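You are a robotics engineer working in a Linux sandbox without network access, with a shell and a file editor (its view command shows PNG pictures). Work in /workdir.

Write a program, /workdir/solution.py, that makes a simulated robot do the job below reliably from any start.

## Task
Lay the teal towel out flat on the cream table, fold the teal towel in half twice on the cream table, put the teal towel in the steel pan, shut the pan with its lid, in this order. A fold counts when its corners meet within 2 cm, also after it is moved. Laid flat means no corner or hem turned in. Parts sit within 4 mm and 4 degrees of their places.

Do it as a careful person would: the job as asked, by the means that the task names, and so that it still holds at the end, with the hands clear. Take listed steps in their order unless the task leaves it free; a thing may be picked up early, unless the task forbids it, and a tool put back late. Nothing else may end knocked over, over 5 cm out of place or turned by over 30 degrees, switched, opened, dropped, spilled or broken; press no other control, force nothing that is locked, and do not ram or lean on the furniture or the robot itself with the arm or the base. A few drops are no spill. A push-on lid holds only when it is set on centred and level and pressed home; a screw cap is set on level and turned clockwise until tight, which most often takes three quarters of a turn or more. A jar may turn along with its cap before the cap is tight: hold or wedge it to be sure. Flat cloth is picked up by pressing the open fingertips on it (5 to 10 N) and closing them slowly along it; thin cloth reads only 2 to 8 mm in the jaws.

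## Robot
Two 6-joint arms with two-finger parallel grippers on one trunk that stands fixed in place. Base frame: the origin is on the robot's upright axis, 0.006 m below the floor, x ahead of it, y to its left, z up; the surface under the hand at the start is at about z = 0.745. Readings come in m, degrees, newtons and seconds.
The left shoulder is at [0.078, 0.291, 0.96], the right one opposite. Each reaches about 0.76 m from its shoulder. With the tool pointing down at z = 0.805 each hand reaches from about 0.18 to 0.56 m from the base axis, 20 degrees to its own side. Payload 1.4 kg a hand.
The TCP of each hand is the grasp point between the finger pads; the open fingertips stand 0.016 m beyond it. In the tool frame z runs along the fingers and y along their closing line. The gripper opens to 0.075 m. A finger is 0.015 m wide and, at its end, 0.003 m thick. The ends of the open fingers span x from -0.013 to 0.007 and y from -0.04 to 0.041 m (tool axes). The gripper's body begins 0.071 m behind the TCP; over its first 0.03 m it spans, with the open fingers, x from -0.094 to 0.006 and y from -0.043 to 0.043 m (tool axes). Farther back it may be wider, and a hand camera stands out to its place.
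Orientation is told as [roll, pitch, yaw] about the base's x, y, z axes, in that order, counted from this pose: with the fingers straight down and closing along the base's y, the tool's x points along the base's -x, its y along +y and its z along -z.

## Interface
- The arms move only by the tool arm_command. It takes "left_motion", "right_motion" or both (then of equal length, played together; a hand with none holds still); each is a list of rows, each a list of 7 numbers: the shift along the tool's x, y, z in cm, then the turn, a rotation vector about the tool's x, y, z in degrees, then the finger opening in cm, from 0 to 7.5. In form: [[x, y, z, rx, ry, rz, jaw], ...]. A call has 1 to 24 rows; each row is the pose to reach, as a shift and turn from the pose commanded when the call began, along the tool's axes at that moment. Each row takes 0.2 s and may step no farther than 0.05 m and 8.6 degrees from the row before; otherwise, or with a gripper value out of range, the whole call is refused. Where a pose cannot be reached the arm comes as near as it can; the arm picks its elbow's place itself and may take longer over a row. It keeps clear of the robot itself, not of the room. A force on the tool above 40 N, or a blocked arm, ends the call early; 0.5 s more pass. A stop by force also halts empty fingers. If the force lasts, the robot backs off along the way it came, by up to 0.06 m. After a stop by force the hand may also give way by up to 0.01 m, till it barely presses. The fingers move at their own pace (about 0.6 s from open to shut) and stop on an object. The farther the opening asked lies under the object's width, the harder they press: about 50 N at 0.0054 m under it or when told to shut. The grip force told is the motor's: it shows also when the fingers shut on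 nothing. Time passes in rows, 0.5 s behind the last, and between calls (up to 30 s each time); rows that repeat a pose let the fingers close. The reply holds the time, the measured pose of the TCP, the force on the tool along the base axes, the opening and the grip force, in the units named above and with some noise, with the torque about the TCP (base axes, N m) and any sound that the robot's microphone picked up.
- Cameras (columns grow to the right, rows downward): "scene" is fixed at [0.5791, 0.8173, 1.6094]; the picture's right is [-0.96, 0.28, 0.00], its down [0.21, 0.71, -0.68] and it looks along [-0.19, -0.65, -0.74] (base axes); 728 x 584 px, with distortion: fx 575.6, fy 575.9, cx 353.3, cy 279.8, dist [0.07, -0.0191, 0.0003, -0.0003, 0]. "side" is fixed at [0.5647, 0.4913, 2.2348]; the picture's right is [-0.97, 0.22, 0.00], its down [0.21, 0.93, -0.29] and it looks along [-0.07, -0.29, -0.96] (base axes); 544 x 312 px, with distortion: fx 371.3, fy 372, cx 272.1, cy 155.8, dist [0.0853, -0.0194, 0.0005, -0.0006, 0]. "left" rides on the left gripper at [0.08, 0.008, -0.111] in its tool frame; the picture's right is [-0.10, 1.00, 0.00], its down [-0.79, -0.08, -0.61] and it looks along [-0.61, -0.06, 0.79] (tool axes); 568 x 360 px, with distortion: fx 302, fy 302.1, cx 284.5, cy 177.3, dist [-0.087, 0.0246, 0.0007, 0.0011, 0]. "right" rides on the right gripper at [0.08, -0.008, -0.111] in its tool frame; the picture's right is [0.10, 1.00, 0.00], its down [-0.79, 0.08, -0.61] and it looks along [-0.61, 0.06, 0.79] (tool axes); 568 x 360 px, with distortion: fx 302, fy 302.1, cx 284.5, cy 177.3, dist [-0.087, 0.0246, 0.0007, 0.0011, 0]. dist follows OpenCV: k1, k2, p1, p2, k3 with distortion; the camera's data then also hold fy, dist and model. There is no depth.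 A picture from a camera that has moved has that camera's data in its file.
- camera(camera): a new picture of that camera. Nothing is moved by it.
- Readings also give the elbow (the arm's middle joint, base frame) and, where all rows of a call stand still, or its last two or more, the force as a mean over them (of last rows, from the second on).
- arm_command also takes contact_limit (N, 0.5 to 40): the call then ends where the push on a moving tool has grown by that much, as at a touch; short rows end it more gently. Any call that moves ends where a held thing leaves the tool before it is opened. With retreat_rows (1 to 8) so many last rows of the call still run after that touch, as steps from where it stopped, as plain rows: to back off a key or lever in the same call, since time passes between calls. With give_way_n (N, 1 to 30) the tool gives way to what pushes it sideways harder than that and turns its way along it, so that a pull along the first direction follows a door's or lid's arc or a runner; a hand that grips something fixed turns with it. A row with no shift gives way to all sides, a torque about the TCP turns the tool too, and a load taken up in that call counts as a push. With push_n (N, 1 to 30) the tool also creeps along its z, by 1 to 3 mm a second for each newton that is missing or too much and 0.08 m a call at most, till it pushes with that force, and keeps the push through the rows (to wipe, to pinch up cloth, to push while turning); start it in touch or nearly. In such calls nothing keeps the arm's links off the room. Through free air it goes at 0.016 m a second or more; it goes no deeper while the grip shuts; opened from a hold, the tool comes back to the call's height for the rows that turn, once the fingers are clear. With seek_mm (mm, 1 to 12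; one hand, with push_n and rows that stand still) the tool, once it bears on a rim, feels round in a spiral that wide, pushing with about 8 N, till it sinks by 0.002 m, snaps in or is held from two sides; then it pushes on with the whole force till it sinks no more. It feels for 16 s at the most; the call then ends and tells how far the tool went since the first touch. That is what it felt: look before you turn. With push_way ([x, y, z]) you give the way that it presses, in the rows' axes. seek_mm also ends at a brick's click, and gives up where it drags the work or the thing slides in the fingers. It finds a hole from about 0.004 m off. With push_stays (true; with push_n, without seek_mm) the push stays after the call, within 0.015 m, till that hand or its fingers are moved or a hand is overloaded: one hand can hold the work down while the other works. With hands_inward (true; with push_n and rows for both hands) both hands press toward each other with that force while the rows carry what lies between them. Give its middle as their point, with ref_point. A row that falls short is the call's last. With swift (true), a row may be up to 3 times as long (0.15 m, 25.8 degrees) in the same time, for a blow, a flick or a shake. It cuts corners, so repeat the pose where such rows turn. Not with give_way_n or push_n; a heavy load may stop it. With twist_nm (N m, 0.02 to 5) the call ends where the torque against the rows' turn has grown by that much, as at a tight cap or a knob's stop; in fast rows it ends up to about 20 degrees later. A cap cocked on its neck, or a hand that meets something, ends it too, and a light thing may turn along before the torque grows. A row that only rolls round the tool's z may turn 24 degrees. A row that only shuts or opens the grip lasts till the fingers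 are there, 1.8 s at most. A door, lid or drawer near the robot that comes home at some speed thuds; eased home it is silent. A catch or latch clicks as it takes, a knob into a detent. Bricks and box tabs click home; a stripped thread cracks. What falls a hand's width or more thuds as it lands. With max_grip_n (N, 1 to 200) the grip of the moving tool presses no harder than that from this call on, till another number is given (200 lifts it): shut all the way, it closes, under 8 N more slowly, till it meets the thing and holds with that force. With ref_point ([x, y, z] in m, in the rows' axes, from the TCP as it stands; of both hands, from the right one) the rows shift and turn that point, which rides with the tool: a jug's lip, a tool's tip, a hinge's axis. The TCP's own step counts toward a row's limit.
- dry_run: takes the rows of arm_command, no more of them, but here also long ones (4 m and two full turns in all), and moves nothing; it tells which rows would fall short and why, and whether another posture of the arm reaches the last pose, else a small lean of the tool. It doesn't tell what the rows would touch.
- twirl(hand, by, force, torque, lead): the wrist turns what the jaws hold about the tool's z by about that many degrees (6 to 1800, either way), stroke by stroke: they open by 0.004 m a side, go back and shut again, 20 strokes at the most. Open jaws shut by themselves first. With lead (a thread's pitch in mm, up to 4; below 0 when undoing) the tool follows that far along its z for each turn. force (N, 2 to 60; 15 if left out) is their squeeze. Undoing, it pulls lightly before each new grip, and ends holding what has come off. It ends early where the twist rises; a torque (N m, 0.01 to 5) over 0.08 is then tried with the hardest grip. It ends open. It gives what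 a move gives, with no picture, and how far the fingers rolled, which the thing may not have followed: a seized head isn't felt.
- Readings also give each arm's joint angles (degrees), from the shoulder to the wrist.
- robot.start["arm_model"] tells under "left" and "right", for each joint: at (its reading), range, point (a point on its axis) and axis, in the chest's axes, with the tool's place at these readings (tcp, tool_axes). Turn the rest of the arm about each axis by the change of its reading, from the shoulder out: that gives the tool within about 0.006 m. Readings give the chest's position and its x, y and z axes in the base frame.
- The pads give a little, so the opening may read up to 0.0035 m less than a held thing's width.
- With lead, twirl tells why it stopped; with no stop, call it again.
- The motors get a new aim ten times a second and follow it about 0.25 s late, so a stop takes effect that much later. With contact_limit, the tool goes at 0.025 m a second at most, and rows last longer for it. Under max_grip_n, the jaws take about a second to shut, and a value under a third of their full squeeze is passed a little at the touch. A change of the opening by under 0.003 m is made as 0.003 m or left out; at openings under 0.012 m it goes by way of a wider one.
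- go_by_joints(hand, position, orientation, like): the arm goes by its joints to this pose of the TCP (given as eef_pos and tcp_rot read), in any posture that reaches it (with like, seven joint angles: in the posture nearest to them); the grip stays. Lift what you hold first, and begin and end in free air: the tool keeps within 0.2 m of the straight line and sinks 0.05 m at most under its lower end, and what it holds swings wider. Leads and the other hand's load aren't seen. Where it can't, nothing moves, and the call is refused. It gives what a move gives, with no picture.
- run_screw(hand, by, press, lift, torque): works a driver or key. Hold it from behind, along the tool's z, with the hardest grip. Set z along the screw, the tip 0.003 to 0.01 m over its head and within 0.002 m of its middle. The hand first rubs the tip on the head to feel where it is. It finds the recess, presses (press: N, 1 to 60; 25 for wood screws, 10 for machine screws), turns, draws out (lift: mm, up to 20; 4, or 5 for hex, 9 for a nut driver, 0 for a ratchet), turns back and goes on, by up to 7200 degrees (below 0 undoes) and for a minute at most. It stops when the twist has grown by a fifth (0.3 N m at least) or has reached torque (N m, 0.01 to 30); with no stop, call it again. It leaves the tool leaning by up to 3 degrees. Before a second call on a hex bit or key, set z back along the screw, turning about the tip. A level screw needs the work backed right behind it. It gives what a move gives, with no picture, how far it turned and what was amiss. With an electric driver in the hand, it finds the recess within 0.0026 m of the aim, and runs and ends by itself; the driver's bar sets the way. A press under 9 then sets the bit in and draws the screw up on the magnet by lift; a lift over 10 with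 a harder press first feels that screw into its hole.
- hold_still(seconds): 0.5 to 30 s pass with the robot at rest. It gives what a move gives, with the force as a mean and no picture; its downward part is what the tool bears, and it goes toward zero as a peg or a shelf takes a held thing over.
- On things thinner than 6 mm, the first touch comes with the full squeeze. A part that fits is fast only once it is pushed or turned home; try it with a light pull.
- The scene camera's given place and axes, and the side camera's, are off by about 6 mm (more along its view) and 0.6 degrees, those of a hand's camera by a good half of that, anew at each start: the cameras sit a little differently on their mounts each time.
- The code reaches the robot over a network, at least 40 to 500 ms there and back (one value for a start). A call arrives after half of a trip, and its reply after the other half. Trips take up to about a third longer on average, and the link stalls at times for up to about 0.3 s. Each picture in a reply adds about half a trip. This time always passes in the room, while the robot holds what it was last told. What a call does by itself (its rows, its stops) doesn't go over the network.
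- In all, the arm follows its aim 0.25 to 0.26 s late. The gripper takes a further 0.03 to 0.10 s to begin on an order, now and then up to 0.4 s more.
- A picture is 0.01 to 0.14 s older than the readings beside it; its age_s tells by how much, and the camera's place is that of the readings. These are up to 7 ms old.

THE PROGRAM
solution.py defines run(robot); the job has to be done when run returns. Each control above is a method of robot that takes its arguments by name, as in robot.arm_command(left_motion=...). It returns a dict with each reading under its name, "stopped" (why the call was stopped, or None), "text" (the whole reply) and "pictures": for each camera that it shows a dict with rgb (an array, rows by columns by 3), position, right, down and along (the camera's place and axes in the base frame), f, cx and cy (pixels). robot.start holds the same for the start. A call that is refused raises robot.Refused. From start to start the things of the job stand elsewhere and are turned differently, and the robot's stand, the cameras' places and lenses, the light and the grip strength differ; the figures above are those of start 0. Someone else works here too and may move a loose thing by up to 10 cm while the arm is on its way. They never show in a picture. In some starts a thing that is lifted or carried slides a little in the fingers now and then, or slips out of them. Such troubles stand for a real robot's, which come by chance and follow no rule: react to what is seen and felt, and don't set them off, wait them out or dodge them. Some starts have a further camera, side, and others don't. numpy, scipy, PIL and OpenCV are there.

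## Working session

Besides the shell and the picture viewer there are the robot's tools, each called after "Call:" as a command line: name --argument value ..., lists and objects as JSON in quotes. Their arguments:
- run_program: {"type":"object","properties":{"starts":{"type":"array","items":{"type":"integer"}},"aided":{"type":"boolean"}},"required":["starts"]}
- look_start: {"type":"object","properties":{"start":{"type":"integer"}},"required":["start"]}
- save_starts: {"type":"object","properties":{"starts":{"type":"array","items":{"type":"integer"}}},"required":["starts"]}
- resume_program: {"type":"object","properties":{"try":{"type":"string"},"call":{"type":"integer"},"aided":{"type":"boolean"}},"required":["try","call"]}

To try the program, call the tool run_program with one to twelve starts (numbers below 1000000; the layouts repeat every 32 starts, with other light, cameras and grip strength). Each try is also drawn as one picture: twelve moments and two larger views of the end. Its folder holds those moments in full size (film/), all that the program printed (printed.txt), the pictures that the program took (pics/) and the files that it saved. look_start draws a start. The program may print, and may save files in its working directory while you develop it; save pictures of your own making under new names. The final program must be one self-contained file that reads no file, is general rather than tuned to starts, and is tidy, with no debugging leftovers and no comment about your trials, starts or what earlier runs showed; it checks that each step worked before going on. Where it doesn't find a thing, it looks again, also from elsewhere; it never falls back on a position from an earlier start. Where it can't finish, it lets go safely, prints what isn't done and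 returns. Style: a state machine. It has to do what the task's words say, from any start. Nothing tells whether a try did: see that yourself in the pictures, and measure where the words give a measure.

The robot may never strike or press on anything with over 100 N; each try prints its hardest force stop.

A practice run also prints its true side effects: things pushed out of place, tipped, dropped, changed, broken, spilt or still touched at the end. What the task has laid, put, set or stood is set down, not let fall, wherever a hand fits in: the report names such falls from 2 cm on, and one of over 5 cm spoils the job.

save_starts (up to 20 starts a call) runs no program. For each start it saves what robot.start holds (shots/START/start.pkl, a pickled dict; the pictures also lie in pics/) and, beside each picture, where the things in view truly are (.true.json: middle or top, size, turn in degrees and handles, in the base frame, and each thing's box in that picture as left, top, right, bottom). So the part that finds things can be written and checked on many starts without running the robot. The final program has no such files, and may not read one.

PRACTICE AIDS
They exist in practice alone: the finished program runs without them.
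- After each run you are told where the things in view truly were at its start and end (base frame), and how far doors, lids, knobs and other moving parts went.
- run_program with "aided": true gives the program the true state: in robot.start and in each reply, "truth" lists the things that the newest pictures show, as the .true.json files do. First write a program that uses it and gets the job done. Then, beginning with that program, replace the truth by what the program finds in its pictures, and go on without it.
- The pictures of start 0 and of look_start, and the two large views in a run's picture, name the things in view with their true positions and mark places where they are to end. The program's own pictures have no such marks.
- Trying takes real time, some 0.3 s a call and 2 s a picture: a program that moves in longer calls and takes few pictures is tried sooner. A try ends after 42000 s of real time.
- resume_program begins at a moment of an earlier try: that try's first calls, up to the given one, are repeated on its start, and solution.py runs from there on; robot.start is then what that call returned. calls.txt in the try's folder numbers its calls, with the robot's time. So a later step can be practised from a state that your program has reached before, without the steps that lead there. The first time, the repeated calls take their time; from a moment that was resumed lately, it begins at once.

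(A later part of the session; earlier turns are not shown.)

```bash
cd /workdir && cat src/30_rigid.py src/35_outline.py
```

```text
# ---------------------------------------------------------------- finding the lid and the pan

@dataclass(frozen=True)
class Frame:
    """The rectangle by which a thing is seen: half sides and height over the thing's foot."""
    half: tuple
    height: float
    dark_line: bool

    def points(self, count=24):
        """Points along the sides, and the direction of the side at each."""
        corners = at_height(rectangle([0, 0], 0, self.half), self.height)
        sides = np.roll(corners, -1, axis=0) - corners
        share = np.linspace(0.04, 0.96, count)[None, :, None]
        return (corners[:, None] + share * sides[:, None]).reshape(-1, 3), np.repeat(unit(sides), count, axis=0)


FRAMES = {"lid": Frame((0.107, 0.142), 0.0025, True), "pan": Frame((0.112, 0.147), 0.060, False)}
PAN_FLOOR = Frame((0.109, 0.144), 0.003, False)
OUTER_HALF = np.array([0.115, 0.150])
SOLIDS = [(name, np.array([[-x, -y, 0], [x, y, z]])) for name, x, y, z in
          (("pan", 0.113, 0.148, 0.06), ("lid", 0.115, 0.150, 0.01), ("lid", 0.014, 0.014, 0.04))]


def plan_grid(centre, angle, reach, cell):
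    """A turned square of places on the table."""
    steps = np.arange(-reach, reach, cell)
    u = heading(angle)
    return np.asarray(centre)[:2] + steps[None, :, None] * u + steps[:, None, None] * leftward(u)


def side_scores(plan, half, dark_line):
    """For each cell as the middle: how well two sides along the rows show (half: in cells)."""
    before, after = np.roll(plan, 3 if dark_line else 1, axis=0), np.roll(plan, -3 if dark_line else -1, axis=0)
    if dark_line:
        line = (np.minimum(before, after) - plan) / 0.3
    else:
        along = np.abs(np.roll(plan, 1, axis=1) - np.roll(plan, -1, axis=1))
        line = (np.abs(before - after) - 1.5 * along - 0.02) / 0.15
    line = cv2.dilate(np.nan_to_num(np.clip(line, 0, 1), nan=0.25), np.ones((2, 1), np.uint8))
    side = cv2.blur(line, (2 * half[0] - 3, 2), anchor=(-1, 0))
    return (np.roll(side, half[1], axis=0) + np.roll(side, -half[1], axis=0)) / 2


def search_frame(picture, name, table_z, centre=(0.45, 0.0), reach=0.95, avoid=None):
    """The best place for the lid or the pan in one picture, and a score from 0 to 1."""
    frame, cell = FRAMES[name], 0.003
    grey = picture.clear_grey.copy()
    if avoid is not None:
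        outline = at_height(rectangle(avoid.p, avoid.yaw, OUTER_HALF + 0.01), avoid.p[2])
        cv2.fillConvexPoly(grey, picture.project(outline).astype(np.int32), np.nan)
    grid = plan_grid(centre, 0, reach, cell)
    levels = [(frame.height, 1.0)] if frame.dark_line else [(frame.height, 0.7), (0.002, 0.3)]
    plans = [sample(grey, picture.project(at_height(grid, table_z + z)), np.nan) for z, _ in levels]
    middle, best = reach / cell, (0.0, None)
    cells = np.round(np.array(frame.half) / cell).astype(int).tolist()
    for angle in np.arange(0, 180, 3) * DEG:
        spin = cv2.getRotationMatrix2D((middle, middle), angle / DEG, 1.0)
        score = 0
        for plan, (_, weight) in zip(plans, levels):
            spun = cv2.warpAffine(plan, spin, plan.shape, borderValue=np.nan)
            score = score + weight * np.sqrt(np.abs(side_scores(spun, cells, frame.dark_line)
                                                    * side_scores(cv2.transpose(spun), cells[::-1], frame.dark_line).T))
        _, top, _, (column, row) = cv2.minMaxLoc(score)
        if top > best[0]:
            place = level_pose(centre, table_z, angle).to_base([column * cell - reach, row * cell - reach, 0])
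            best = (top, level_pose(place, table_z, angle))
    return best


@dataclass
class Sighting:
    """Where the points of a thing's frame were seen, each across its side only."""
    picture: Picture
    name: str
    points: np.ndarray
    pixels: np.ndarray
    normals: np.ndarray

    def misses(self, place, camera=None):
        return np.sum((self.picture.project(place.to_base(self.points), camera) - self.pixels) * self.normals, -1)


def sight_frame(picture, name, place, window, camera=None):
    """Look for the frame's sides within so many pixels of where they are expected."""
    frame = FRAMES[name]
    points, sides = frame.points()
    pixels = picture.project(place.to_base(points), camera)
    normals = leftward(unit(picture.project(place.to_base(points + 0.002 * sides), camera) - pixels))
    distance = length(place.to_base(points) - picture.camera.p)
    width = np.clip(picture.focal[0] * (0.005 if frame.dark_line else 0.002) / distance, 2.5, 10)[:, None]
    steps = np.arange(-window - 10, window + 10.1, 0.5)
    across = pixels[:, None] + steps[None, :, None] * normals[:, None]
    image = picture.dark_lines if frame.dark_line else picture.clear_grey
    profile = np.mean([sample(image, across + k * leftward(normals)[:, None], np.nan) for k in (-2, 0, 2)], axis=0)
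    response = profile if frame.dark_line else 8 * np.abs(np.gradient(profile, axis=1))
    ranked = np.nan_to_num(response) * (np.abs(steps) <= window) * (1 - 0.5 * np.abs(steps) / window)
    peak = np.argmax(ranked, axis=1)
    top = response[np.arange(len(peak)), peak][:, None]
    weights = np.where(np.abs(steps - steps[peak][:, None]) <= width, np.maximum(response - 0.4 * top, 0), 0)
    offset = np.sum(weights * steps, axis=1) / (np.sum(weights, axis=1) + 1e-9)
    seen = np.isfinite(offset) & (top[:, 0] > 0.15) & (ranked.max(axis=1) > 0)
    return Sighting(picture, name, points[seen], (pixels + offset[:, None] * normals)[seen], normals[seen])


def robust(misses, scale=1.0):
    """Residuals whose squares add up to a Cauchy loss."""
    return np.sign(misses) * scale * np.sqrt(np.log1p((misses / scale) ** 2))


def frame_response(picture, name, pixels, along):
    """How well a frame shows at these pixels (..., points, 2), with its sides running along."""
    if FRAMES[name].dark_line:
        lines = cv2.GaussianBlur(np.nan_to_num(np.minimum(picture.dark_lines, 0.6), nan=0.04), (0, 0), 2.5)
        return sample(lines, pixels, 0.04).mean(axis=-1)
    down, right = np.nan_to_num(np.gradient(picture.clear_grey))
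    size = np.hypot(right, down) + 1e-6
    gain = np.clip(size - 0.012, 0, 0.05) / size ** 2
    field = cv2.GaussianBlur(np.dstack([gain * (right ** 2 - down ** 2), gain * 2 * right * down]), (0, 0), 2.5)
    wanted = -np.stack([along[:, 0] ** 2 - along[:, 1] ** 2, 2 * along[:, 0] * along[:, 1]], axis=-1)
    return np.sqrt(np.maximum(np.sum(sample(field, pixels) * wanted, axis=-1), 0)).mean(axis=-1)


def visible_edges(picture, name, place):
    """Points on a thing's frame, for the pan also on its floor's border, and their sides' way in the picture."""
    points, sides = FRAMES[name].points(12)
    if name == "pan":
        floor, floor_sides = PAN_FLOOR.points(6)
        eye = place.from_base(picture.camera.p)
        at_rim = floor + (eye - floor) * (FRAMES[name].height - PAN_FLOOR.height) / (eye[2] - PAN_FLOOR.height)
        open_to_view = np.all(np.abs(at_rim[:, :2]) < FRAMES[name].half, axis=1)
        points, sides = np.vstack([points, floor[open_to_view]]), np.vstack([sides, floor_sides[open_to_view]])
    points, further = place.to_base(points), place.to_base(points + 0.002 * sides)
    return points, unit(picture.project(further) - picture.project(points))


@dataclass
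class Fix:
    """A camera's pose in a thing's axes as one picture shows it, and the covariance of its error."""
    picture: Picture
    name: str
    camera: Pose
    covariance: np.ndarray


def fix_camera(picture, name, place, doubt):
    """Find the camera's pose by a frame, if it is turned by no more than doubt (degrees) from the expected."""
    points, along = visible_edges(picture, name, place)
    steps = np.linspace(-doubt, doubt, 17) * DEG
    turns = np.array(list(itertools.product(steps, steps, steps[2:-2:2])))
    local = picture.camera.from_base(points) @ Rotation.from_rotvec(turns).as_matrix()
    scores = frame_response(picture, name, picture.project(picture.camera.to_base(local)), along)
    camera = picture.camera.nudged(np.r_[np.zeros(3), turns[np.argmax(scores)]])
    spread = np.repeat([0.005, 0.03], 3)
    for window in (9, 5, 3):
        sighting = sight_frame(picture, name, place, window, camera)
        fit = least_squares(lambda x: np.r_[robust(sighting.misses(place, camera.nudged(x * spread)), window / 4), x],
                            np.zeros(6))
        camera = camera.nudged(fit.x * spread)
    if np.sum(np.abs(sighting.misses(place, camera)) < 1) < 30:
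        return None
    slopes = fit.jac[:-6] / spread * (1.0 if FRAMES[name].dark_line else 0.5)
    return Fix(picture, name, place.inverse() @ camera, np.linalg.inv(slopes.T @ slopes + np.eye(6)))


def refine_place(pictures, name, place, windows=(6, 3, 2), free=False):
    """Fit a thing's place (if free, also its height and lean); gives it and the share of points that agree."""
    spread = np.array([0.02, 0.02, 0.01, 0.05, 0.05, 0.1] if free else [0.02, 0.02, 0, 0, 0, 0.1])
    sightings = []
    for window in windows:
        sightings = [sight_frame(picture, name, place, window) for picture in pictures]

        def residuals(x):
            moved = place.nudged(x * spread)
            return np.concatenate([robust(s.misses(moved), window / 3) for s in sightings] + [x])

        place = place.nudged(least_squares(residuals, np.zeros(6)).x * spread)
    agreeing = sum(np.sum(np.abs(s.misses(place)) < 1.5) for s in sightings)
    points = place.to_base(FRAMES[name].points()[0])
    in_view = sum(np.isfinite(sample(p.clear_grey, p.project(points), np.nan)).sum() for p in pictures)
    return place, agreeing / max(in_view, 30)


# ---------------------------------------------------------------- finding the towel

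CLOTH = 0.003


class Outline:
    """Where the towel covers the table, as some pictures show it."""

    CELL = 0.002

    def __init__(self, pictures, z, centre, reach):
        self.grid = plan_grid(centre, 0, reach, self.CELL)
        teal = bare = np.zeros(self.grid.shape[:2], bool)
        for picture in pictures:
            pixels = picture.project(at_height(self.grid, z))
            covered = sample(picture.towel, pixels) > 0.5
            teal = teal | covered
            bare = bare | (~covered & (sample(picture.hidden, pixels, 1.0) == 0))
        labels, _ = ndimage.label(teal & ~bare)
        self.mask = (labels > 0) & (np.bincount(labels.ravel())[labels] > 60)
        self.unseen = ~teal & ~bare
        self.cells = self.grid[self.mask]
        self.area = len(self.cells) * self.CELL ** 2

    def corner(self, out, near=None, radius=0.06):
        """The point that sticks out farthest that way."""
        cells = self.cells if near is None else self.cells[length(self.cells - near[:2]) < radius]
        if len(cells) < 40:
            raise StepFailed("the towel isn't where it was expected")
        reach = cells @ unit(out)
        return cells[reach > reach.max() - 0.003].mean(axis=0) + 0.002 * unit(out)

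    def tip(self, out, near=None, radius=0.07):
        """A corner, and the way in which it points."""
        for _ in range(2):
            near, radius = self.corner(out, near, radius), 0.045
            out = unit(near - self.cells[length(self.cells - near) < radius].mean(axis=0))
        return near, out

    def edge(self, out, near):
        """Where the towel ends, going that way through a point."""
        aside, ahead = ((self.cells - near) @ np.column_stack([leftward(out), out])).T
        ahead = ahead[(np.abs(aside) < 0.01) & (np.abs(ahead) < 0.06)]
        if len(ahead) < 20:
            raise StepFailed("the towel isn't where it was expected")
        return near + out * np.sort(ahead)[-5]
```

```bash
cd /workdir && cat src/40_calibration.py src/50_body.py
```

```text
# ---------------------------------------------------------------- self-calibration

TIP_CORNERS = np.array([[0.006, 0.039, FINGERTIP], [0.006, -0.039, FINGERTIP]])


class Calibration:
    """How far the joints and the cameras truly lie from what is told of them."""

    ARM_SPREAD = np.r_[np.array([0.6, 0.4, 0.4, 2, 2, 2]) * DEG, 0.002, 0.002, 0.002]
    MOUNT_SPREAD = np.array([0.003, 0.003, 0.006, 0.4 * DEG, 0.4 * DEG, 0.4 * DEG])
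    PLAY = np.repeat([0.0015, 0.2 * DEG], 3)

    def __init__(self, mounts):
        self.mounts = mounts
        self.joint_errors = {hand: np.zeros(6) for hand in HANDS}
        self.arm_shifts = {hand: np.zeros(3) for hand in HANDS}
        self.mount_errors = {name: np.zeros(6) for name in HANDS + ("scene",)}

    def true_pose(self, hand, read_posture):
        return forward(hand, read_posture + self.joint_errors[hand])[0].shifted(self.arm_shifts[hand])

    def read_posture(self, hand, true_pose):
        return posture_for(hand, true_pose.shifted(-self.arm_shifts[hand])) - self.joint_errors[hand]

    def mount(self, hand):
        return self.mounts[hand].nudged(self.mount_errors[hand])

    def camera(self, picture):
        if picture.name in HANDS:
            return self.true_pose(picture.name, picture.posture) @ self.mount(picture.name)
        return picture.told.nudged(self.mount_errors[picture.name])

    def find_fingertips(self, pictures):
        """Pairs of an open fingertip and its pixel; only the fingers are dark in all of a hand's pictures."""
        brightest = np.max([picture.smooth.mean(axis=2) for picture in pictures], axis=0)
        found = []
        for tip in TIP_CORNERS:
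            left, top = pictures[0].project(tip, self.mounts[pictures[0].name]).astype(int) - 35
            patch = brightest[top:top + 85, left:left + 70]
            labels, _ = ndimage.label(patch < (np.percentile(patch, 80) + np.percentile(patch[-15:], 10)) / 2)
            finger = labels[-1][labels[-1] > 0]
            if finger.size:
                rows, columns = np.nonzero(labels == np.bincount(finger).argmax())
                end = rows <= rows.min() + 1
                if rows.min() > 3 and end.sum() < 20:
                    found.append((tip, np.array([left + columns[end].mean(), top + rows.min() - 0.5])))
        return found

    def adopt(self, x):
        """Take on errors given in units of their spread. In mid reach the TCP is read nearly true."""
        for hand, errors in zip(HANDS, x[:30].reshape(2, 15)):
            arm = errors[:9] * self.ARM_SPREAD
            middle = Pose(np.array([0.4, 0.2 * SIDE[hand], 0.85]), TOOL_DOWN)
            self.joint_errors[hand] = arm[:6]
            self.arm_shifts[hand] = arm[6:] + middle.p - forward(hand, posture_for(hand, middle) + arm[:6])[0].p
            self.mount_errors[hand] = errors[9:] * self.MOUNT_SPREAD
        self.mount_errors["scene"] = x[30:36] * self.MOUNT_SPREAD * 1.7

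    def fit(self, fixes, places, pictures):
        """Fit all errors, the things' places and the table's height; gives the places and each fix's misfit."""
        tips = [(own[0], *found) for own in ([p for p in pictures if p.name == hand] for hand in HANDS) if own
                for found in self.find_fingertips(own)]
        weights = [np.linalg.inv(np.linalg.cholesky(fix.covariance + np.diag(self.PLAY ** 2) * (fix.picture.name in HANDS)))
                   for fix in fixes]

        def placed(x):
            return {name: places[name].nudged(np.r_[0.05 * shift[:2], 0.02 * x[36], 0, 0, 0.1 * shift[2]])
                    for name, shift in zip(places, x[37:].reshape(-1, 3))}

        def misfits(x):
            self.adopt(x)
            moved = placed(x)
            errors = [(moved[fix.name] @ fix.camera).inverse() @ self.camera(fix.picture) for fix in fixes]
            return np.array([weight @ np.r_[e.p, turn_vector(e.axes)] for weight, e in zip(weights, errors)])

        def residuals(x, scale):
            misfit = misfits(x)
            sizes = length(misfit)[:, None] + 1e-9
            return np.concatenate([(misfit * robust(sizes, scale) / sizes).ravel(), x]
                                  + [robust((p.project(tip, self.mount(p.name)) - pixel) / 1.5, scale) for p, tip, pixel in tips])

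        best = np.zeros(37 + 3 * len(places))
        for scale in (12, 3):
            best = least_squares(residuals, best, args=(scale,), max_nfev=25, ftol=1e-4).x
        remaining = length(misfits(best))
        for picture in pictures:
            picture.camera = self.camera(picture)
        return placed(best), remaining


# ---------------------------------------------------------------- moving the arms

class StepFailed(Exception):
    """A step didn't work; the state machine looks again and retries."""


def tool_axes(yaw, lean=(0.0, 0.0)):
    """Fingers down, closing across the heading yaw, then leant so that they point towards lean."""
    return turn([lean[1], -lean[0], 0.0]) @ turn(UP * yaw) @ TOOL_DOWN


def rest_posture(hand, swing):
    """The arm drawn in, its hand high, swung outward by that angle."""
    return np.array([SIDE[hand] * swing, -8 * DEG, 102 * DEG, 80 * DEG, 0.0, 0.0])


def posture_is_free(hand, posture, margin=3 * DEG):
    """Within the joints' ranges and clear of the robot's trunk and of the arm's own links."""
    if slack(posture) < margin:
        return False
    balls = arm_balls(hand, posture)
    own, upper = balls[:len(HAND_BALLS)], balls[len(HAND_BALLS):len(HAND_BALLS) + 6]
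    return min(box_gap(own[:, :3], own[:, 3], DECK), box_gap(balls[:, :3], balls[:, 3], MAST),
               ball_gap(own, upper)) > 0.012


def tip_pose(point, axes):
    """The pose that has the middle of the fingertips at the point."""
    return Pose(np.asarray(point, float) - axes @ TIP, axes)


def reaching_pose(hand, point, yaw):
    """The fingertips at the point, the hand leant away from its shoulder no more than it needs; None if out of reach."""
    out = unit((point - SHOULDER[hand])[:2])
    yaw = bearing(out) + np.clip(wrap(yaw - bearing(out)), -100 * DEG, 100 * DEG)
    for lean in np.r_[0:106:3, -3:-40:-3] * DEG:
        pose = tip_pose(point, tool_axes(yaw, lean * out))
        if posture_is_free(hand, posture_for(hand, pose)):
            return pose
    return None


def arms_gap(postures):
    return ball_gap(*(arm_balls(hand, postures[hand]) for hand in HANDS))


class Body:
    """The robot's controls, in true poses: the calibration is applied both ways."""

    ROW_SHIFT, ROW_TURN, ROWS_A_CALL = 0.047, 8.2 * DEG, 24
    LAG_SHIFT, LAG_TURN = 0.004, 0.6 * DEG

    def __init__(self, robot):
        self.robot = robot
        self.readings = robot.start
        self.aim = {hand: self.read_pose(hand) for hand in HANDS}
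        self.jaw = {hand: min(self.opening(hand), JAW_OPEN) for hand in HANDS}
        self.lenses = {name: Picture(name, robot.start["pictures"][name]) for name in HANDS + ("scene",)}
        self.calibration = Calibration({hand: self.aim[hand].inverse() @ self.lenses[hand].told for hand in HANDS})

    def read_pose(self, hand):
        spin = Rotation.from_euler("xyz", self.readings[hand + "_tcp_rot"], degrees=True).as_matrix()
        return Pose(np.array(self.readings[hand + "_eef_pos"], float), spin @ TOOL_DOWN)

    def opening(self, hand):
        return float(self.readings[hand + "_opening"])

    def pose(self, hand):
        return self.calibration.true_pose(hand, posture_for(hand, self.read_pose(hand)))

    def tip(self, hand):
        return self.pose(hand).to_base(TIP)

    def yaw(self, hand):
        """The yaw that the hand would have if it were stood upright."""
        axes = self.aimed_pose(hand).axes
        lean = np.cross(axes[:, 2], -UP)
        return bearing(-turn(unit(lean) * np.arccos(np.clip(-axes[2, 2], -1, 1))) @ axes[:, 0])

    def posture(self, hand):
        return posture_for(hand, self.pose(hand))

    def aimed_pose(self, hand):
        return self.calibration.true_pose(hand, posture_for(hand, self.aim[hand]))

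    def aimed_posture(self, hand):
        return posture_for(hand, self.aimed_pose(hand))

    def as_read(self, hand, pose):
        posture = np.clip(self.calibration.read_posture(hand, pose), POSTURE_LOW, POSTURE_HIGH)
        if length(self.calibration.true_pose(hand, posture).p - pose.p) > 0.02:
            raise StepFailed("a place is out of reach")
        return forward(hand, posture)[0]

    def look(self, name):
        picture = Picture(name, self.robot.camera(camera=name)["pictures"][name])
        if name in HANDS:
            picture.posture = posture_for(name, picture.told @ self.calibration.mounts[name].inverse())
        picture.camera = self.calibration.camera(picture)
        for hand in HANDS:
            if hand != name:
                picture.hide_balls(arm_balls(hand, self.posture(hand)))
            picture.hide_fingers(self.pose(hand), self.opening(hand))
        for box in (DECK, MAST):
            picture.hide_hull(box_corners(box, 12))
        return picture

    def move(self, paths, speed=1.0, **options):
        """As play, for paths that end in free air, where the readings show what the aim truly is."""
        done = self.play(paths, speed, **options)
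        for hand in paths:
            read, aim = self.read_pose(hand), self.aim[hand]
            shift, twist = aim.p - read.p, turn_vector(read.axes.T @ aim.axes)
            self.aim[hand] = Pose(read.p + unit(shift) * min(length(shift), self.LAG_SHIFT),
                                  read.axes @ turn(unit(twist) * min(length(twist), self.LAG_TURN)))
        return done

    def play(self, paths, speed=1.0, **options):
        """Go through lists of (pose, jaw) for each hand; None keeps either. False if stopped on the way."""
        rows = {hand: [(self.aim[hand], self.jaw[hand])] for hand in paths}
        for leg in zip(*paths.values()):
            ends, count = {}, 1
            for hand, (pose, jaw) in zip(paths, leg):
                start, start_jaw = rows[hand][-1]
                end = start if pose is None else self.as_read(hand, pose)
                ends[hand] = (start, end, start_jaw, start_jaw if jaw is None else jaw)
                count = max(count, int(np.ceil(length(end.p - start.p) / (self.ROW_SHIFT * speed))),
                            int(np.ceil(length(turn_vector(start.axes.T @ end.axes)) / (self.ROW_TURN * speed ** 0.5))))
            for hand, (start, end, start_jaw, end_jaw) in ends.items():
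                rows[hand] += [(start.towards(end, share), start_jaw + share * (end_jaw - start_jaw))
                               for share in np.arange(1, count + 1) / count]
        total = len(next(iter(rows.values())))
        return all(self.send({hand: rows[hand][first:first + self.ROWS_A_CALL] for hand in rows}, options)
                   for first in range(1, total, self.ROWS_A_CALL))

    def send(self, rows, options):
        motions = {}
        for hand in rows:
            back = self.aim[hand].inverse()
            motions[hand + "_motion"] = [
                np.r_[100 * (back @ pose).p, turn_vector((back @ pose).axes) / DEG, np.clip(100 * jaw, 0, 7.5)].tolist()
                for pose, jaw in rows[hand]]
        try:
            self.readings = self.robot.arm_command(**motions, **options)
        except self.robot.Refused as refusal:
            raise StepFailed(f"a move was refused: {refusal}") from refusal
        stopped = self.readings["stopped"] or "out of reach" in self.readings["text"]
        for hand in rows:
            if stopped:
                self.take_up_aim(hand, [(self.aim[hand], self.jaw[hand])] + rows[hand])
            else:
                self.aim[hand], self.jaw[hand] = rows[hand][-1]
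        return not stopped

    def take_up_aim(self, hand, rows):
        """After a stop the aim lies on the rows' line, as far along as the tool got."""
        read = self.read_pose(hand)
        passed = [(a.towards(b, share), jaw) for (a, _), (b, jaw) in zip(rows, rows[1:]) for share in np.linspace(0, 1, 21)]
        pose, self.jaw[hand] = min(
            passed, key=lambda row: length(row[0].p - read.p) + 0.05 * np.linalg.norm(row[0].axes - read.axes))
        self.aim[hand] = read if "measured" in self.readings["text"] or length(pose.p - read.p) > 0.008 else pose

    def sink(self, hand, pose, jaw, heights=(0.03, 0.018, 0.008, 0.0), **options):
        """Come down to a pose step by step, each step making up for what the last one missed sideways."""
        offset = np.zeros(3)
        for index, height in enumerate(heights):
            if not self.play({hand: [(pose.shifted(offset + UP * height), jaw)]}, 0.25 if index else 0.7, **options):
                raise StepFailed("a hand was held up on its way down")
            offset = np.clip(offset + 0.8 * at_height(pose.p - self.pose(hand).p, 0.0), -0.012, 0.012)

    def wait(self, seconds):
        self.readings = self.robot.hold_still(seconds=seconds)

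    def route(self, goals):
        """Postures on the way to these, joint by joint; None if the robot would be in its own way."""
        now = {hand: self.aimed_posture(hand) for hand in HANDS}
        count = max(1, int(np.ceil(max(np.abs(goals[hand] - now[hand]).max() for hand in goals) / (14 * DEG))))
        steps = [{hand: now[hand] + share * (goals[hand] - now[hand]) for hand in goals}
                 for share in np.arange(1, count + 1) / count]
        return steps if all(arms_gap({**now, **step}) > min(0.01, arms_gap(now) - 0.002) for step in steps) else None

    def travel(self, goals, jaw=None, speed=1.0):
        """Go through free air to a posture for each hand, and make sure of getting there."""
        steps = self.route(goals)
        if steps is None:
            for hand in HANDS:
                self.follow(self.route({hand: rest_posture(hand, 10 * DEG)}) or [], None, speed)
            steps = self.route(goals)
        if steps is None or not self.follow(steps, jaw, speed):
            raise StepFailed("an arm was held up on its way")
        for _ in range(3):
            astray = [hand for hand in goals if length(self.pose(hand).p - forward(hand, goals[hand])[0].p) > 0.012]
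            if not astray:
                return
            self.follow([{hand: goals[hand] for hand in astray}], jaw, speed)
        raise StepFailed("a hand didn't reach its place")

    def follow(self, steps, jaw, speed):
        paths = {}
        for hand in steps[0] if steps else ():
            floor = min(self.aimed_pose(hand).p[2], forward(hand, steps[-1][hand])[0].p[2])
            poses = [forward(hand, step[hand])[0] for step in steps]
            paths[hand] = [(pose.shifted(UP * max(0.0, floor - pose.p[2])), jaw) for pose in poses]
        return not paths or self.move(paths, speed)
```

```bash
cd /workdir && cat src/60_world.py src/70_cloth.py
```

```text
# ---------------------------------------------------------------- what is known of the table

class Scene:
    """The table, the lid and the pan, and the looks that keep their places up to date."""

    def __init__(self, body):
        self.body = body
        self.table_z = 0.74
        self.places = {}
        self.table = None

    def clear_view(self, points):
        """Draw the arms in so that the scene camera sees these points."""
        camera = self.body.lenses["scene"].told.p
        goals = {}
        for hand in HANDS:
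            def cost(swing):
                balls = arm_balls(hand, rest_posture(hand, swing))
                gaps = segment_distance(balls[:, None, :3], points[None], camera) - balls[:, 3:]
                return np.mean(gaps.min(axis=0) < 0.02) + 0.03 * abs(swing - 15 * DEG)

            goals[hand] = rest_posture(hand, min(np.arange(-30, 121, 15) * DEG, key=cost))
        self.body.travel(goals, JAW_OPEN)

    def viewpoints(self, hand, target, distances):
        """Free postures from which the hand's camera has the target between the open fingertips."""
        mount = self.body.calibration.mount(hand)
        sight = unit(np.array([0.008, 0, FINGERTIP]) - mount.p)
        found = []
        for yaw, ahead, aside, distance in itertools.product(np.arange(-140, 141, 20), (-24, -12, 0, 12, 24),
                                                             (-24, -12, 0, 12, 24), distances):
            axes = tool_axes(yaw * DEG, np.array([ahead, aside]) * DEG)
            pose = Pose(target - axes @ (mount.p + distance * sight), axes)
            if pose.p[2] > self.table_z + 0.13 and pose.p[0] < 0.62:
                posture = posture_for(hand, pose)
                if posture_is_free(hand, posture, 7 * DEG):
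                    found.append(posture)
        return found

    def view(self, hand, target, distance):
        """A picture of a place on the table, from as steeply above it as the hand gets."""
        body, target = self.body, at_height(target, self.table_z)
        options = [q for q in self.viewpoints(hand, target, (distance, 1.25 * distance))
                   if arms_gap({hand: q, OTHER[hand]: body.posture(OTHER[hand])}) > 0.05]

        def cost(posture):
            sight = (forward(hand, posture)[0] @ body.calibration.mount(hand)).p - target
            return length(unit(sight)[:2]) + length(sight) + 0.12 * length(posture - body.posture(hand))

        if options:
            body.travel({hand: min(options, key=cost)}, JAW_OPEN)
        return body.look(hand)

    def gap_to_things(self, pose, jaw):
        """How far a hand at this pose is from the pan and from the lid."""
        balls = np.vstack([HAND_BALLS[:2] + [0, side * jaw / 2, 0, -0.004] for side in (1, -1)] + [HAND_BALLS[2:]])
        return min(box_gap(self.places[name].from_base(pose.to_base(balls[:, :3])), balls[:, 3], box)
                   for name, box in SOLIDS)

    def tour(self, hand, targets):
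        """Pictures of each target from postures as unlike as can be."""
        chosen = []
        away = rest_posture(OTHER[hand], 70 * DEG)
        for target, count in targets:
            options = [q for q in self.viewpoints(hand, target, (0.36, 0.46, 0.6))
                       if arms_gap({hand: q, OTHER[hand]: away}) > 0.04]
            for _ in range(count if options else 0):
                chosen.append(max(options, key=lambda q: min([length((q - c) * [1, 1, 1, 1, 1.5, 1]) for c in chosen] + [2])
                                  - 3 * length(forward(hand, q)[0].p - target)))
        pictures = []
        while chosen:
            chosen.sort(key=lambda q: -np.abs(q - self.body.posture(hand)).max())
            self.body.travel({hand: chosen.pop(), OTHER[hand]: away}, JAW_OPEN)
            pictures.append(self.body.look(hand))
        return pictures

    def search(self):
        """Find the lid and the pan roughly, anywhere on the table."""
        area = at_height(plan_grid((0.42, 0), 0, 0.6, 0.1)[:, 3:10].reshape(-1, 2), self.table_z)
        self.clear_view(area)
        found = {}
        pictures = [self.body.look("scene")]
        for swing in (-35, 0, 35, 70, None):
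            for picture, name in itertools.product(pictures, FRAMES):
                score, place = search_frame(picture, name, self.table_z,
                                            avoid=found["lid"][1] if name == "pan" and "lid" in found else None)
                if score > found.get(name, (0.45,))[0]:
                    found[name] = (score, place)
            if swing is None or len(found) == 2 and min(score for score, _ in found.values()) > 0.55:
                break
            self.body.travel({hand: rest_posture(hand, swing * DEG) for hand in HANDS})
            pictures = [self.body.look(hand) for hand in HANDS]
        if len(found) < 2:
            raise StepFailed("the lid or the pan wasn't found")
        self.places = {name: place for name, (_, place) in found.items()}

    def calibrate(self):
        """Look at the lid and the pan with every camera, and fit one true frame to it all."""
        self.search()
        pictures = [self.body.look("scene")]
        for hand in HANDS:
            near, far = sorted((place.p for place in self.places.values()), key=lambda p: length(p - SHOULDER[hand]))
            pictures += self.tour(hand, [(far, 3), (near, 4)])
        self.fit_to(pictures)

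    def fit_to(self, pictures):
        """First by the lid, which is hard to mistake, then by both things."""
        fixes = []
        for names, doubt in ((["lid"], 8), (FRAMES, 4), (FRAMES, 1.5)):
            known = {fix.picture.name for fix in fixes} | {"scene"}
            for name in FRAMES:
                self.places[name], _ = refine_place(pictures[:1], name, self.places[name])
            fixes = [fix_camera(picture, name, self.places[name], doubt if picture.name in known else 8)
                     for picture in pictures for name in names
                     if picture.name == "scene" or length(picture.project(self.places[name].p) - picture.middle) < 150]
            fixes = [fix for fix in fixes if fix]
            if fixes:
                self.places, misfits = self.body.calibration.fit(fixes, self.places, pictures)
        self.table_z = self.places["lid"].p[2]
        self.misfits = [(f.picture.name[0] + f.name[0], round(m, 1)) for f, m in zip(fixes, misfits.tolist())]


# ---------------------------------------------------------------- handling cloth

def finger_pose(point, axes, out, jaw):
    """The pose that has the tip of the finger on the side out at the point."""
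    return tip_pose(point, axes).shifted(-axes[:, 1] * np.sign(axes[:2, 1] @ out) * (jaw / 2 + 0.003))


def refined(points, count=3):
    """A line through these points, in finer steps and without its first point."""
    return np.vstack([np.linspace(a, b, count + 1)[1:] for a, b in zip(points, points[1:])])


class Hands:
    """Pinching, carrying and letting go of cloth."""

    PINCH_JAW, HOVER, EMPTY = 0.045, 0.09, 0.0012
    PUSH, SQUEEZE = 8, 40

    def __init__(self, body, scene):
        self.body, self.scene = body, scene

    def holds(self, hand):
        return self.body.jaw[hand] < self.EMPTY < self.body.opening(hand)

    def fits(self, hand, pose, jaw):
        return (all(posture_is_free(hand, posture_for(hand, pose.shifted(UP * rise))) for rise in (-0.015, 0.04))
                and self.scene.gap_to_things(pose, jaw) > 0.006)

    def grip_pose(self, hand, spot, yaw, freedom=90):
        """A pose with both fingertips on the spot, as near to that yaw, or else to its opposite, as can be."""
        point = at_height(spot, self.scene.table_z)
        options = itertools.product((0, 180), range(-freedom, freedom + 1, 15), range(-32, 33, 4))
        for flip, swerve, tilt in sorted(options, key=lambda o: 0.1 * o[0] + abs(o[1]) + 2.5 * abs(o[2])):
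            turned = yaw + (flip + swerve) * DEG
            pose = tip_pose(point, tool_axes(turned, tilt * DEG * heading(turned)))
            if self.fits(hand, pose, self.PINCH_JAW):
                return pose
        raise StepFailed("a part of the towel is out of reach")

    def hover(self, hand, grip):
        """Bring the open hand over a grip, and see the towel from there."""
        pose = grip.shifted(UP * self.HOVER)
        if not posture_is_free(hand, posture_for(hand, pose)):
            pose = reaching_pose(hand, pose.to_base(TIP), bearing(-grip.axes[:, 0])) or pose
        self.body.travel({hand: posture_for(hand, pose)}, JAW_OPEN)
        return self.glance(hand)

    def glance(self, hand, height=CLOTH):
        return Outline([self.body.look(hand)], self.scene.table_z + height, self.body.tip(hand), 0.3)

    def press(self, hand, grip, jaw, ways=None):
        """Press the open fingertips on the table, shut them slowly, and rise a little."""
        body = self.body
        push = {"push_n": self.PUSH, "push_way": (-grip.axes[2]).tolist(), "max_grip_n": self.SQUEEZE}
        body.sink(hand, grip, jaw)
        body.play({hand: [(None, jaw)] * 4}, **push)
        start = body.aimed_pose(hand)
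        rows = [(None if ways is None else start.shifted(share * ways), (1 - share) * jaw) for share in np.arange(1, 9) / 8]
        for _ in range(3):
            if body.play({hand: rows}, **push):
                break
            rows = [(None, body.opening(hand) / 2), (None, 0.0), (None, 0.0)]
        self.ease_off(hand, grip.p[2] + 0.025)
        return self.holds(hand)

    def ease_off(self, hand, z):
        """Rise from a press, which has moved the aim down by an unknown way."""
        body = self.body
        goal = Pose(at_height(body.pose(hand).p, z), body.aimed_pose(hand).axes)
        body.aim[hand] = Pose(at_height(body.aim[hand].p, body.read_pose(hand).p[2] - 0.015), body.aim[hand].axes)
        for _ in range(3):
            body.move({hand: [(goal, 0.0)]}, 0.4)
            if body.pose(hand).p[2] > z - 0.008:
                break

    def carry(self, ways, speed=0.7, yaws=None):
        """Take the fingertips through points, turning each hand to its yaw by the end."""
        body, paths = self.body, {}
        for hand, way in ways.items():
            points = refined(np.vstack([body.aimed_pose(hand).to_base(TIP), way]))
            now = body.yaw(hand)
            turning = np.linspace(now, now if yaws is None else yaws[hand], len(points) + 1)[1:]
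            paths[hand] = [reaching_pose(hand, point, yaw) for point, yaw in zip(points, turning)]
            if any(pose is None for pose in paths[hand]):
                raise StepFailed("a place is out of reach")
        self.guide(paths, speed)

    def guide(self, paths, speed):
        """Go through poses without losing what is held."""
        held = [hand for hand in HANDS if self.holds(hand)]
        done = self.body.move({hand: [(pose, None) for pose in paths[hand]] for hand in paths}, speed)
        if not done or not all(self.holds(hand) for hand in held):
            raise StepFailed("something slipped, or an arm was held up")

    def tighten(self, most):
        """Part the hands until the towel between them holds them back; gives the span aimed at."""
        body = self.body
        while True:
            aimed = body.aimed_pose("left").to_base(TIP) - body.aimed_pose("right").to_base(TIP)
            if length(aimed) > min(most, length(body.tip("left") - body.tip("right")) + 0.016):
                return length(aimed)
            if not body.play({hand: [(body.aimed_pose(hand).shifted(SIDE[hand] * 0.005 * unit(aimed)), None)] for hand in HANDS}):
                raise StepFailed("the towel slipped")

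    def let_go(self, aways, jaw=0.05):
        """Open these hands and take each away by its shift."""
        body = self.body
        body.move({hand: [(None, jaw / 2), (None, jaw), (body.aimed_pose(hand).shifted(away / 3), jaw)]
                   for hand, away in aways.items()}, 0.4)
        self.carry({hand: [body.tip(hand) + away * 2 / 3] for hand, away in aways.items()})

    def put_back(self, hand, jaw):
        """Lower a fresh pinch to the table and spread it out again."""
        pose = self.body.aimed_pose(hand)
        pose = pose.shifted(UP * (self.scene.table_z + 0.002 - pose.to_base(TIP)[2]))
        self.body.play({hand: [(pose, None), (None, jaw / 2), (None, jaw)]}, 0.4)
        self.body.move({hand: [(pose.shifted(UP * 0.04), jaw)]}, 0.4)

    def pinch_tip(self, hand, tip, out):
        """Pinch a corner that sticks out, looking again from just above it."""
        for inset in (0.034, 0.04, 0.03):
            for _ in range(3):
                seen = tip
                tip, out = self.hover(hand, self.grip_pose(hand, tip - out * inset, bearing(-out))).tip(out, tip)
                if length(tip - seen) < 0.02:
                    break
            if self.press(hand, self.grip_pose(hand, tip - out * inset, bearing(-out)), self.PINCH_JAW):
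                return
        raise StepFailed("the fingers didn't get hold of a corner")

    def pinch_middle(self, hand, near, far, lead):
        """Pinch the hem between two corners so that the part towards near is longer by lead."""
        along = unit(far - near)
        out = SIDE[hand] * leftward(along)
        shift = 0.0
        for allowed in (0.005, 0.006, 0.008, 0.011):
            outline = self.hover(hand, self.grip_pose(hand, (near + far) / 2 - 0.015 * out, bearing(-out), 0))
            near, far = outline.corner(out - along, near), outline.corner(out + along, far)
            spot = outline.edge(out, (near + far + along * (lead + shift)) / 2) - 0.017 * out
            if self.press(hand, self.grip_pose(hand, spot, bearing(-out), 0), self.PINCH_JAW):
                outline, tip = self.glance(hand), self.body.tip(hand)[:2]
                miss = length(outline.corner(out - along, near) - tip) - length(outline.corner(out + along, far) - tip) - lead
                print("miss", hand, miss, tip - spot)
                if abs(miss) < allowed:
                    return
                shift -= 0.7 * miss
                self.put_back(hand, self.PINCH_JAW)
        raise StepFailed("the middle of a hem wasn't caught")

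    def take_end(self, hand, edge, out, yaw):
        """Close the fingers across an edge, one on the table and one on top, so that all layers are caught."""
        jaw, axes = 0.055, tool_axes(yaw, -12 * DEG * out)
        start, end = (finger_pose(at_height(edge + out * beyond, self.scene.table_z), axes, out, opening)
                      for beyond, opening in ((0.012, jaw), (-0.016, 0.0)))
        self.press(hand, start, jaw, end.p - start.p)
```

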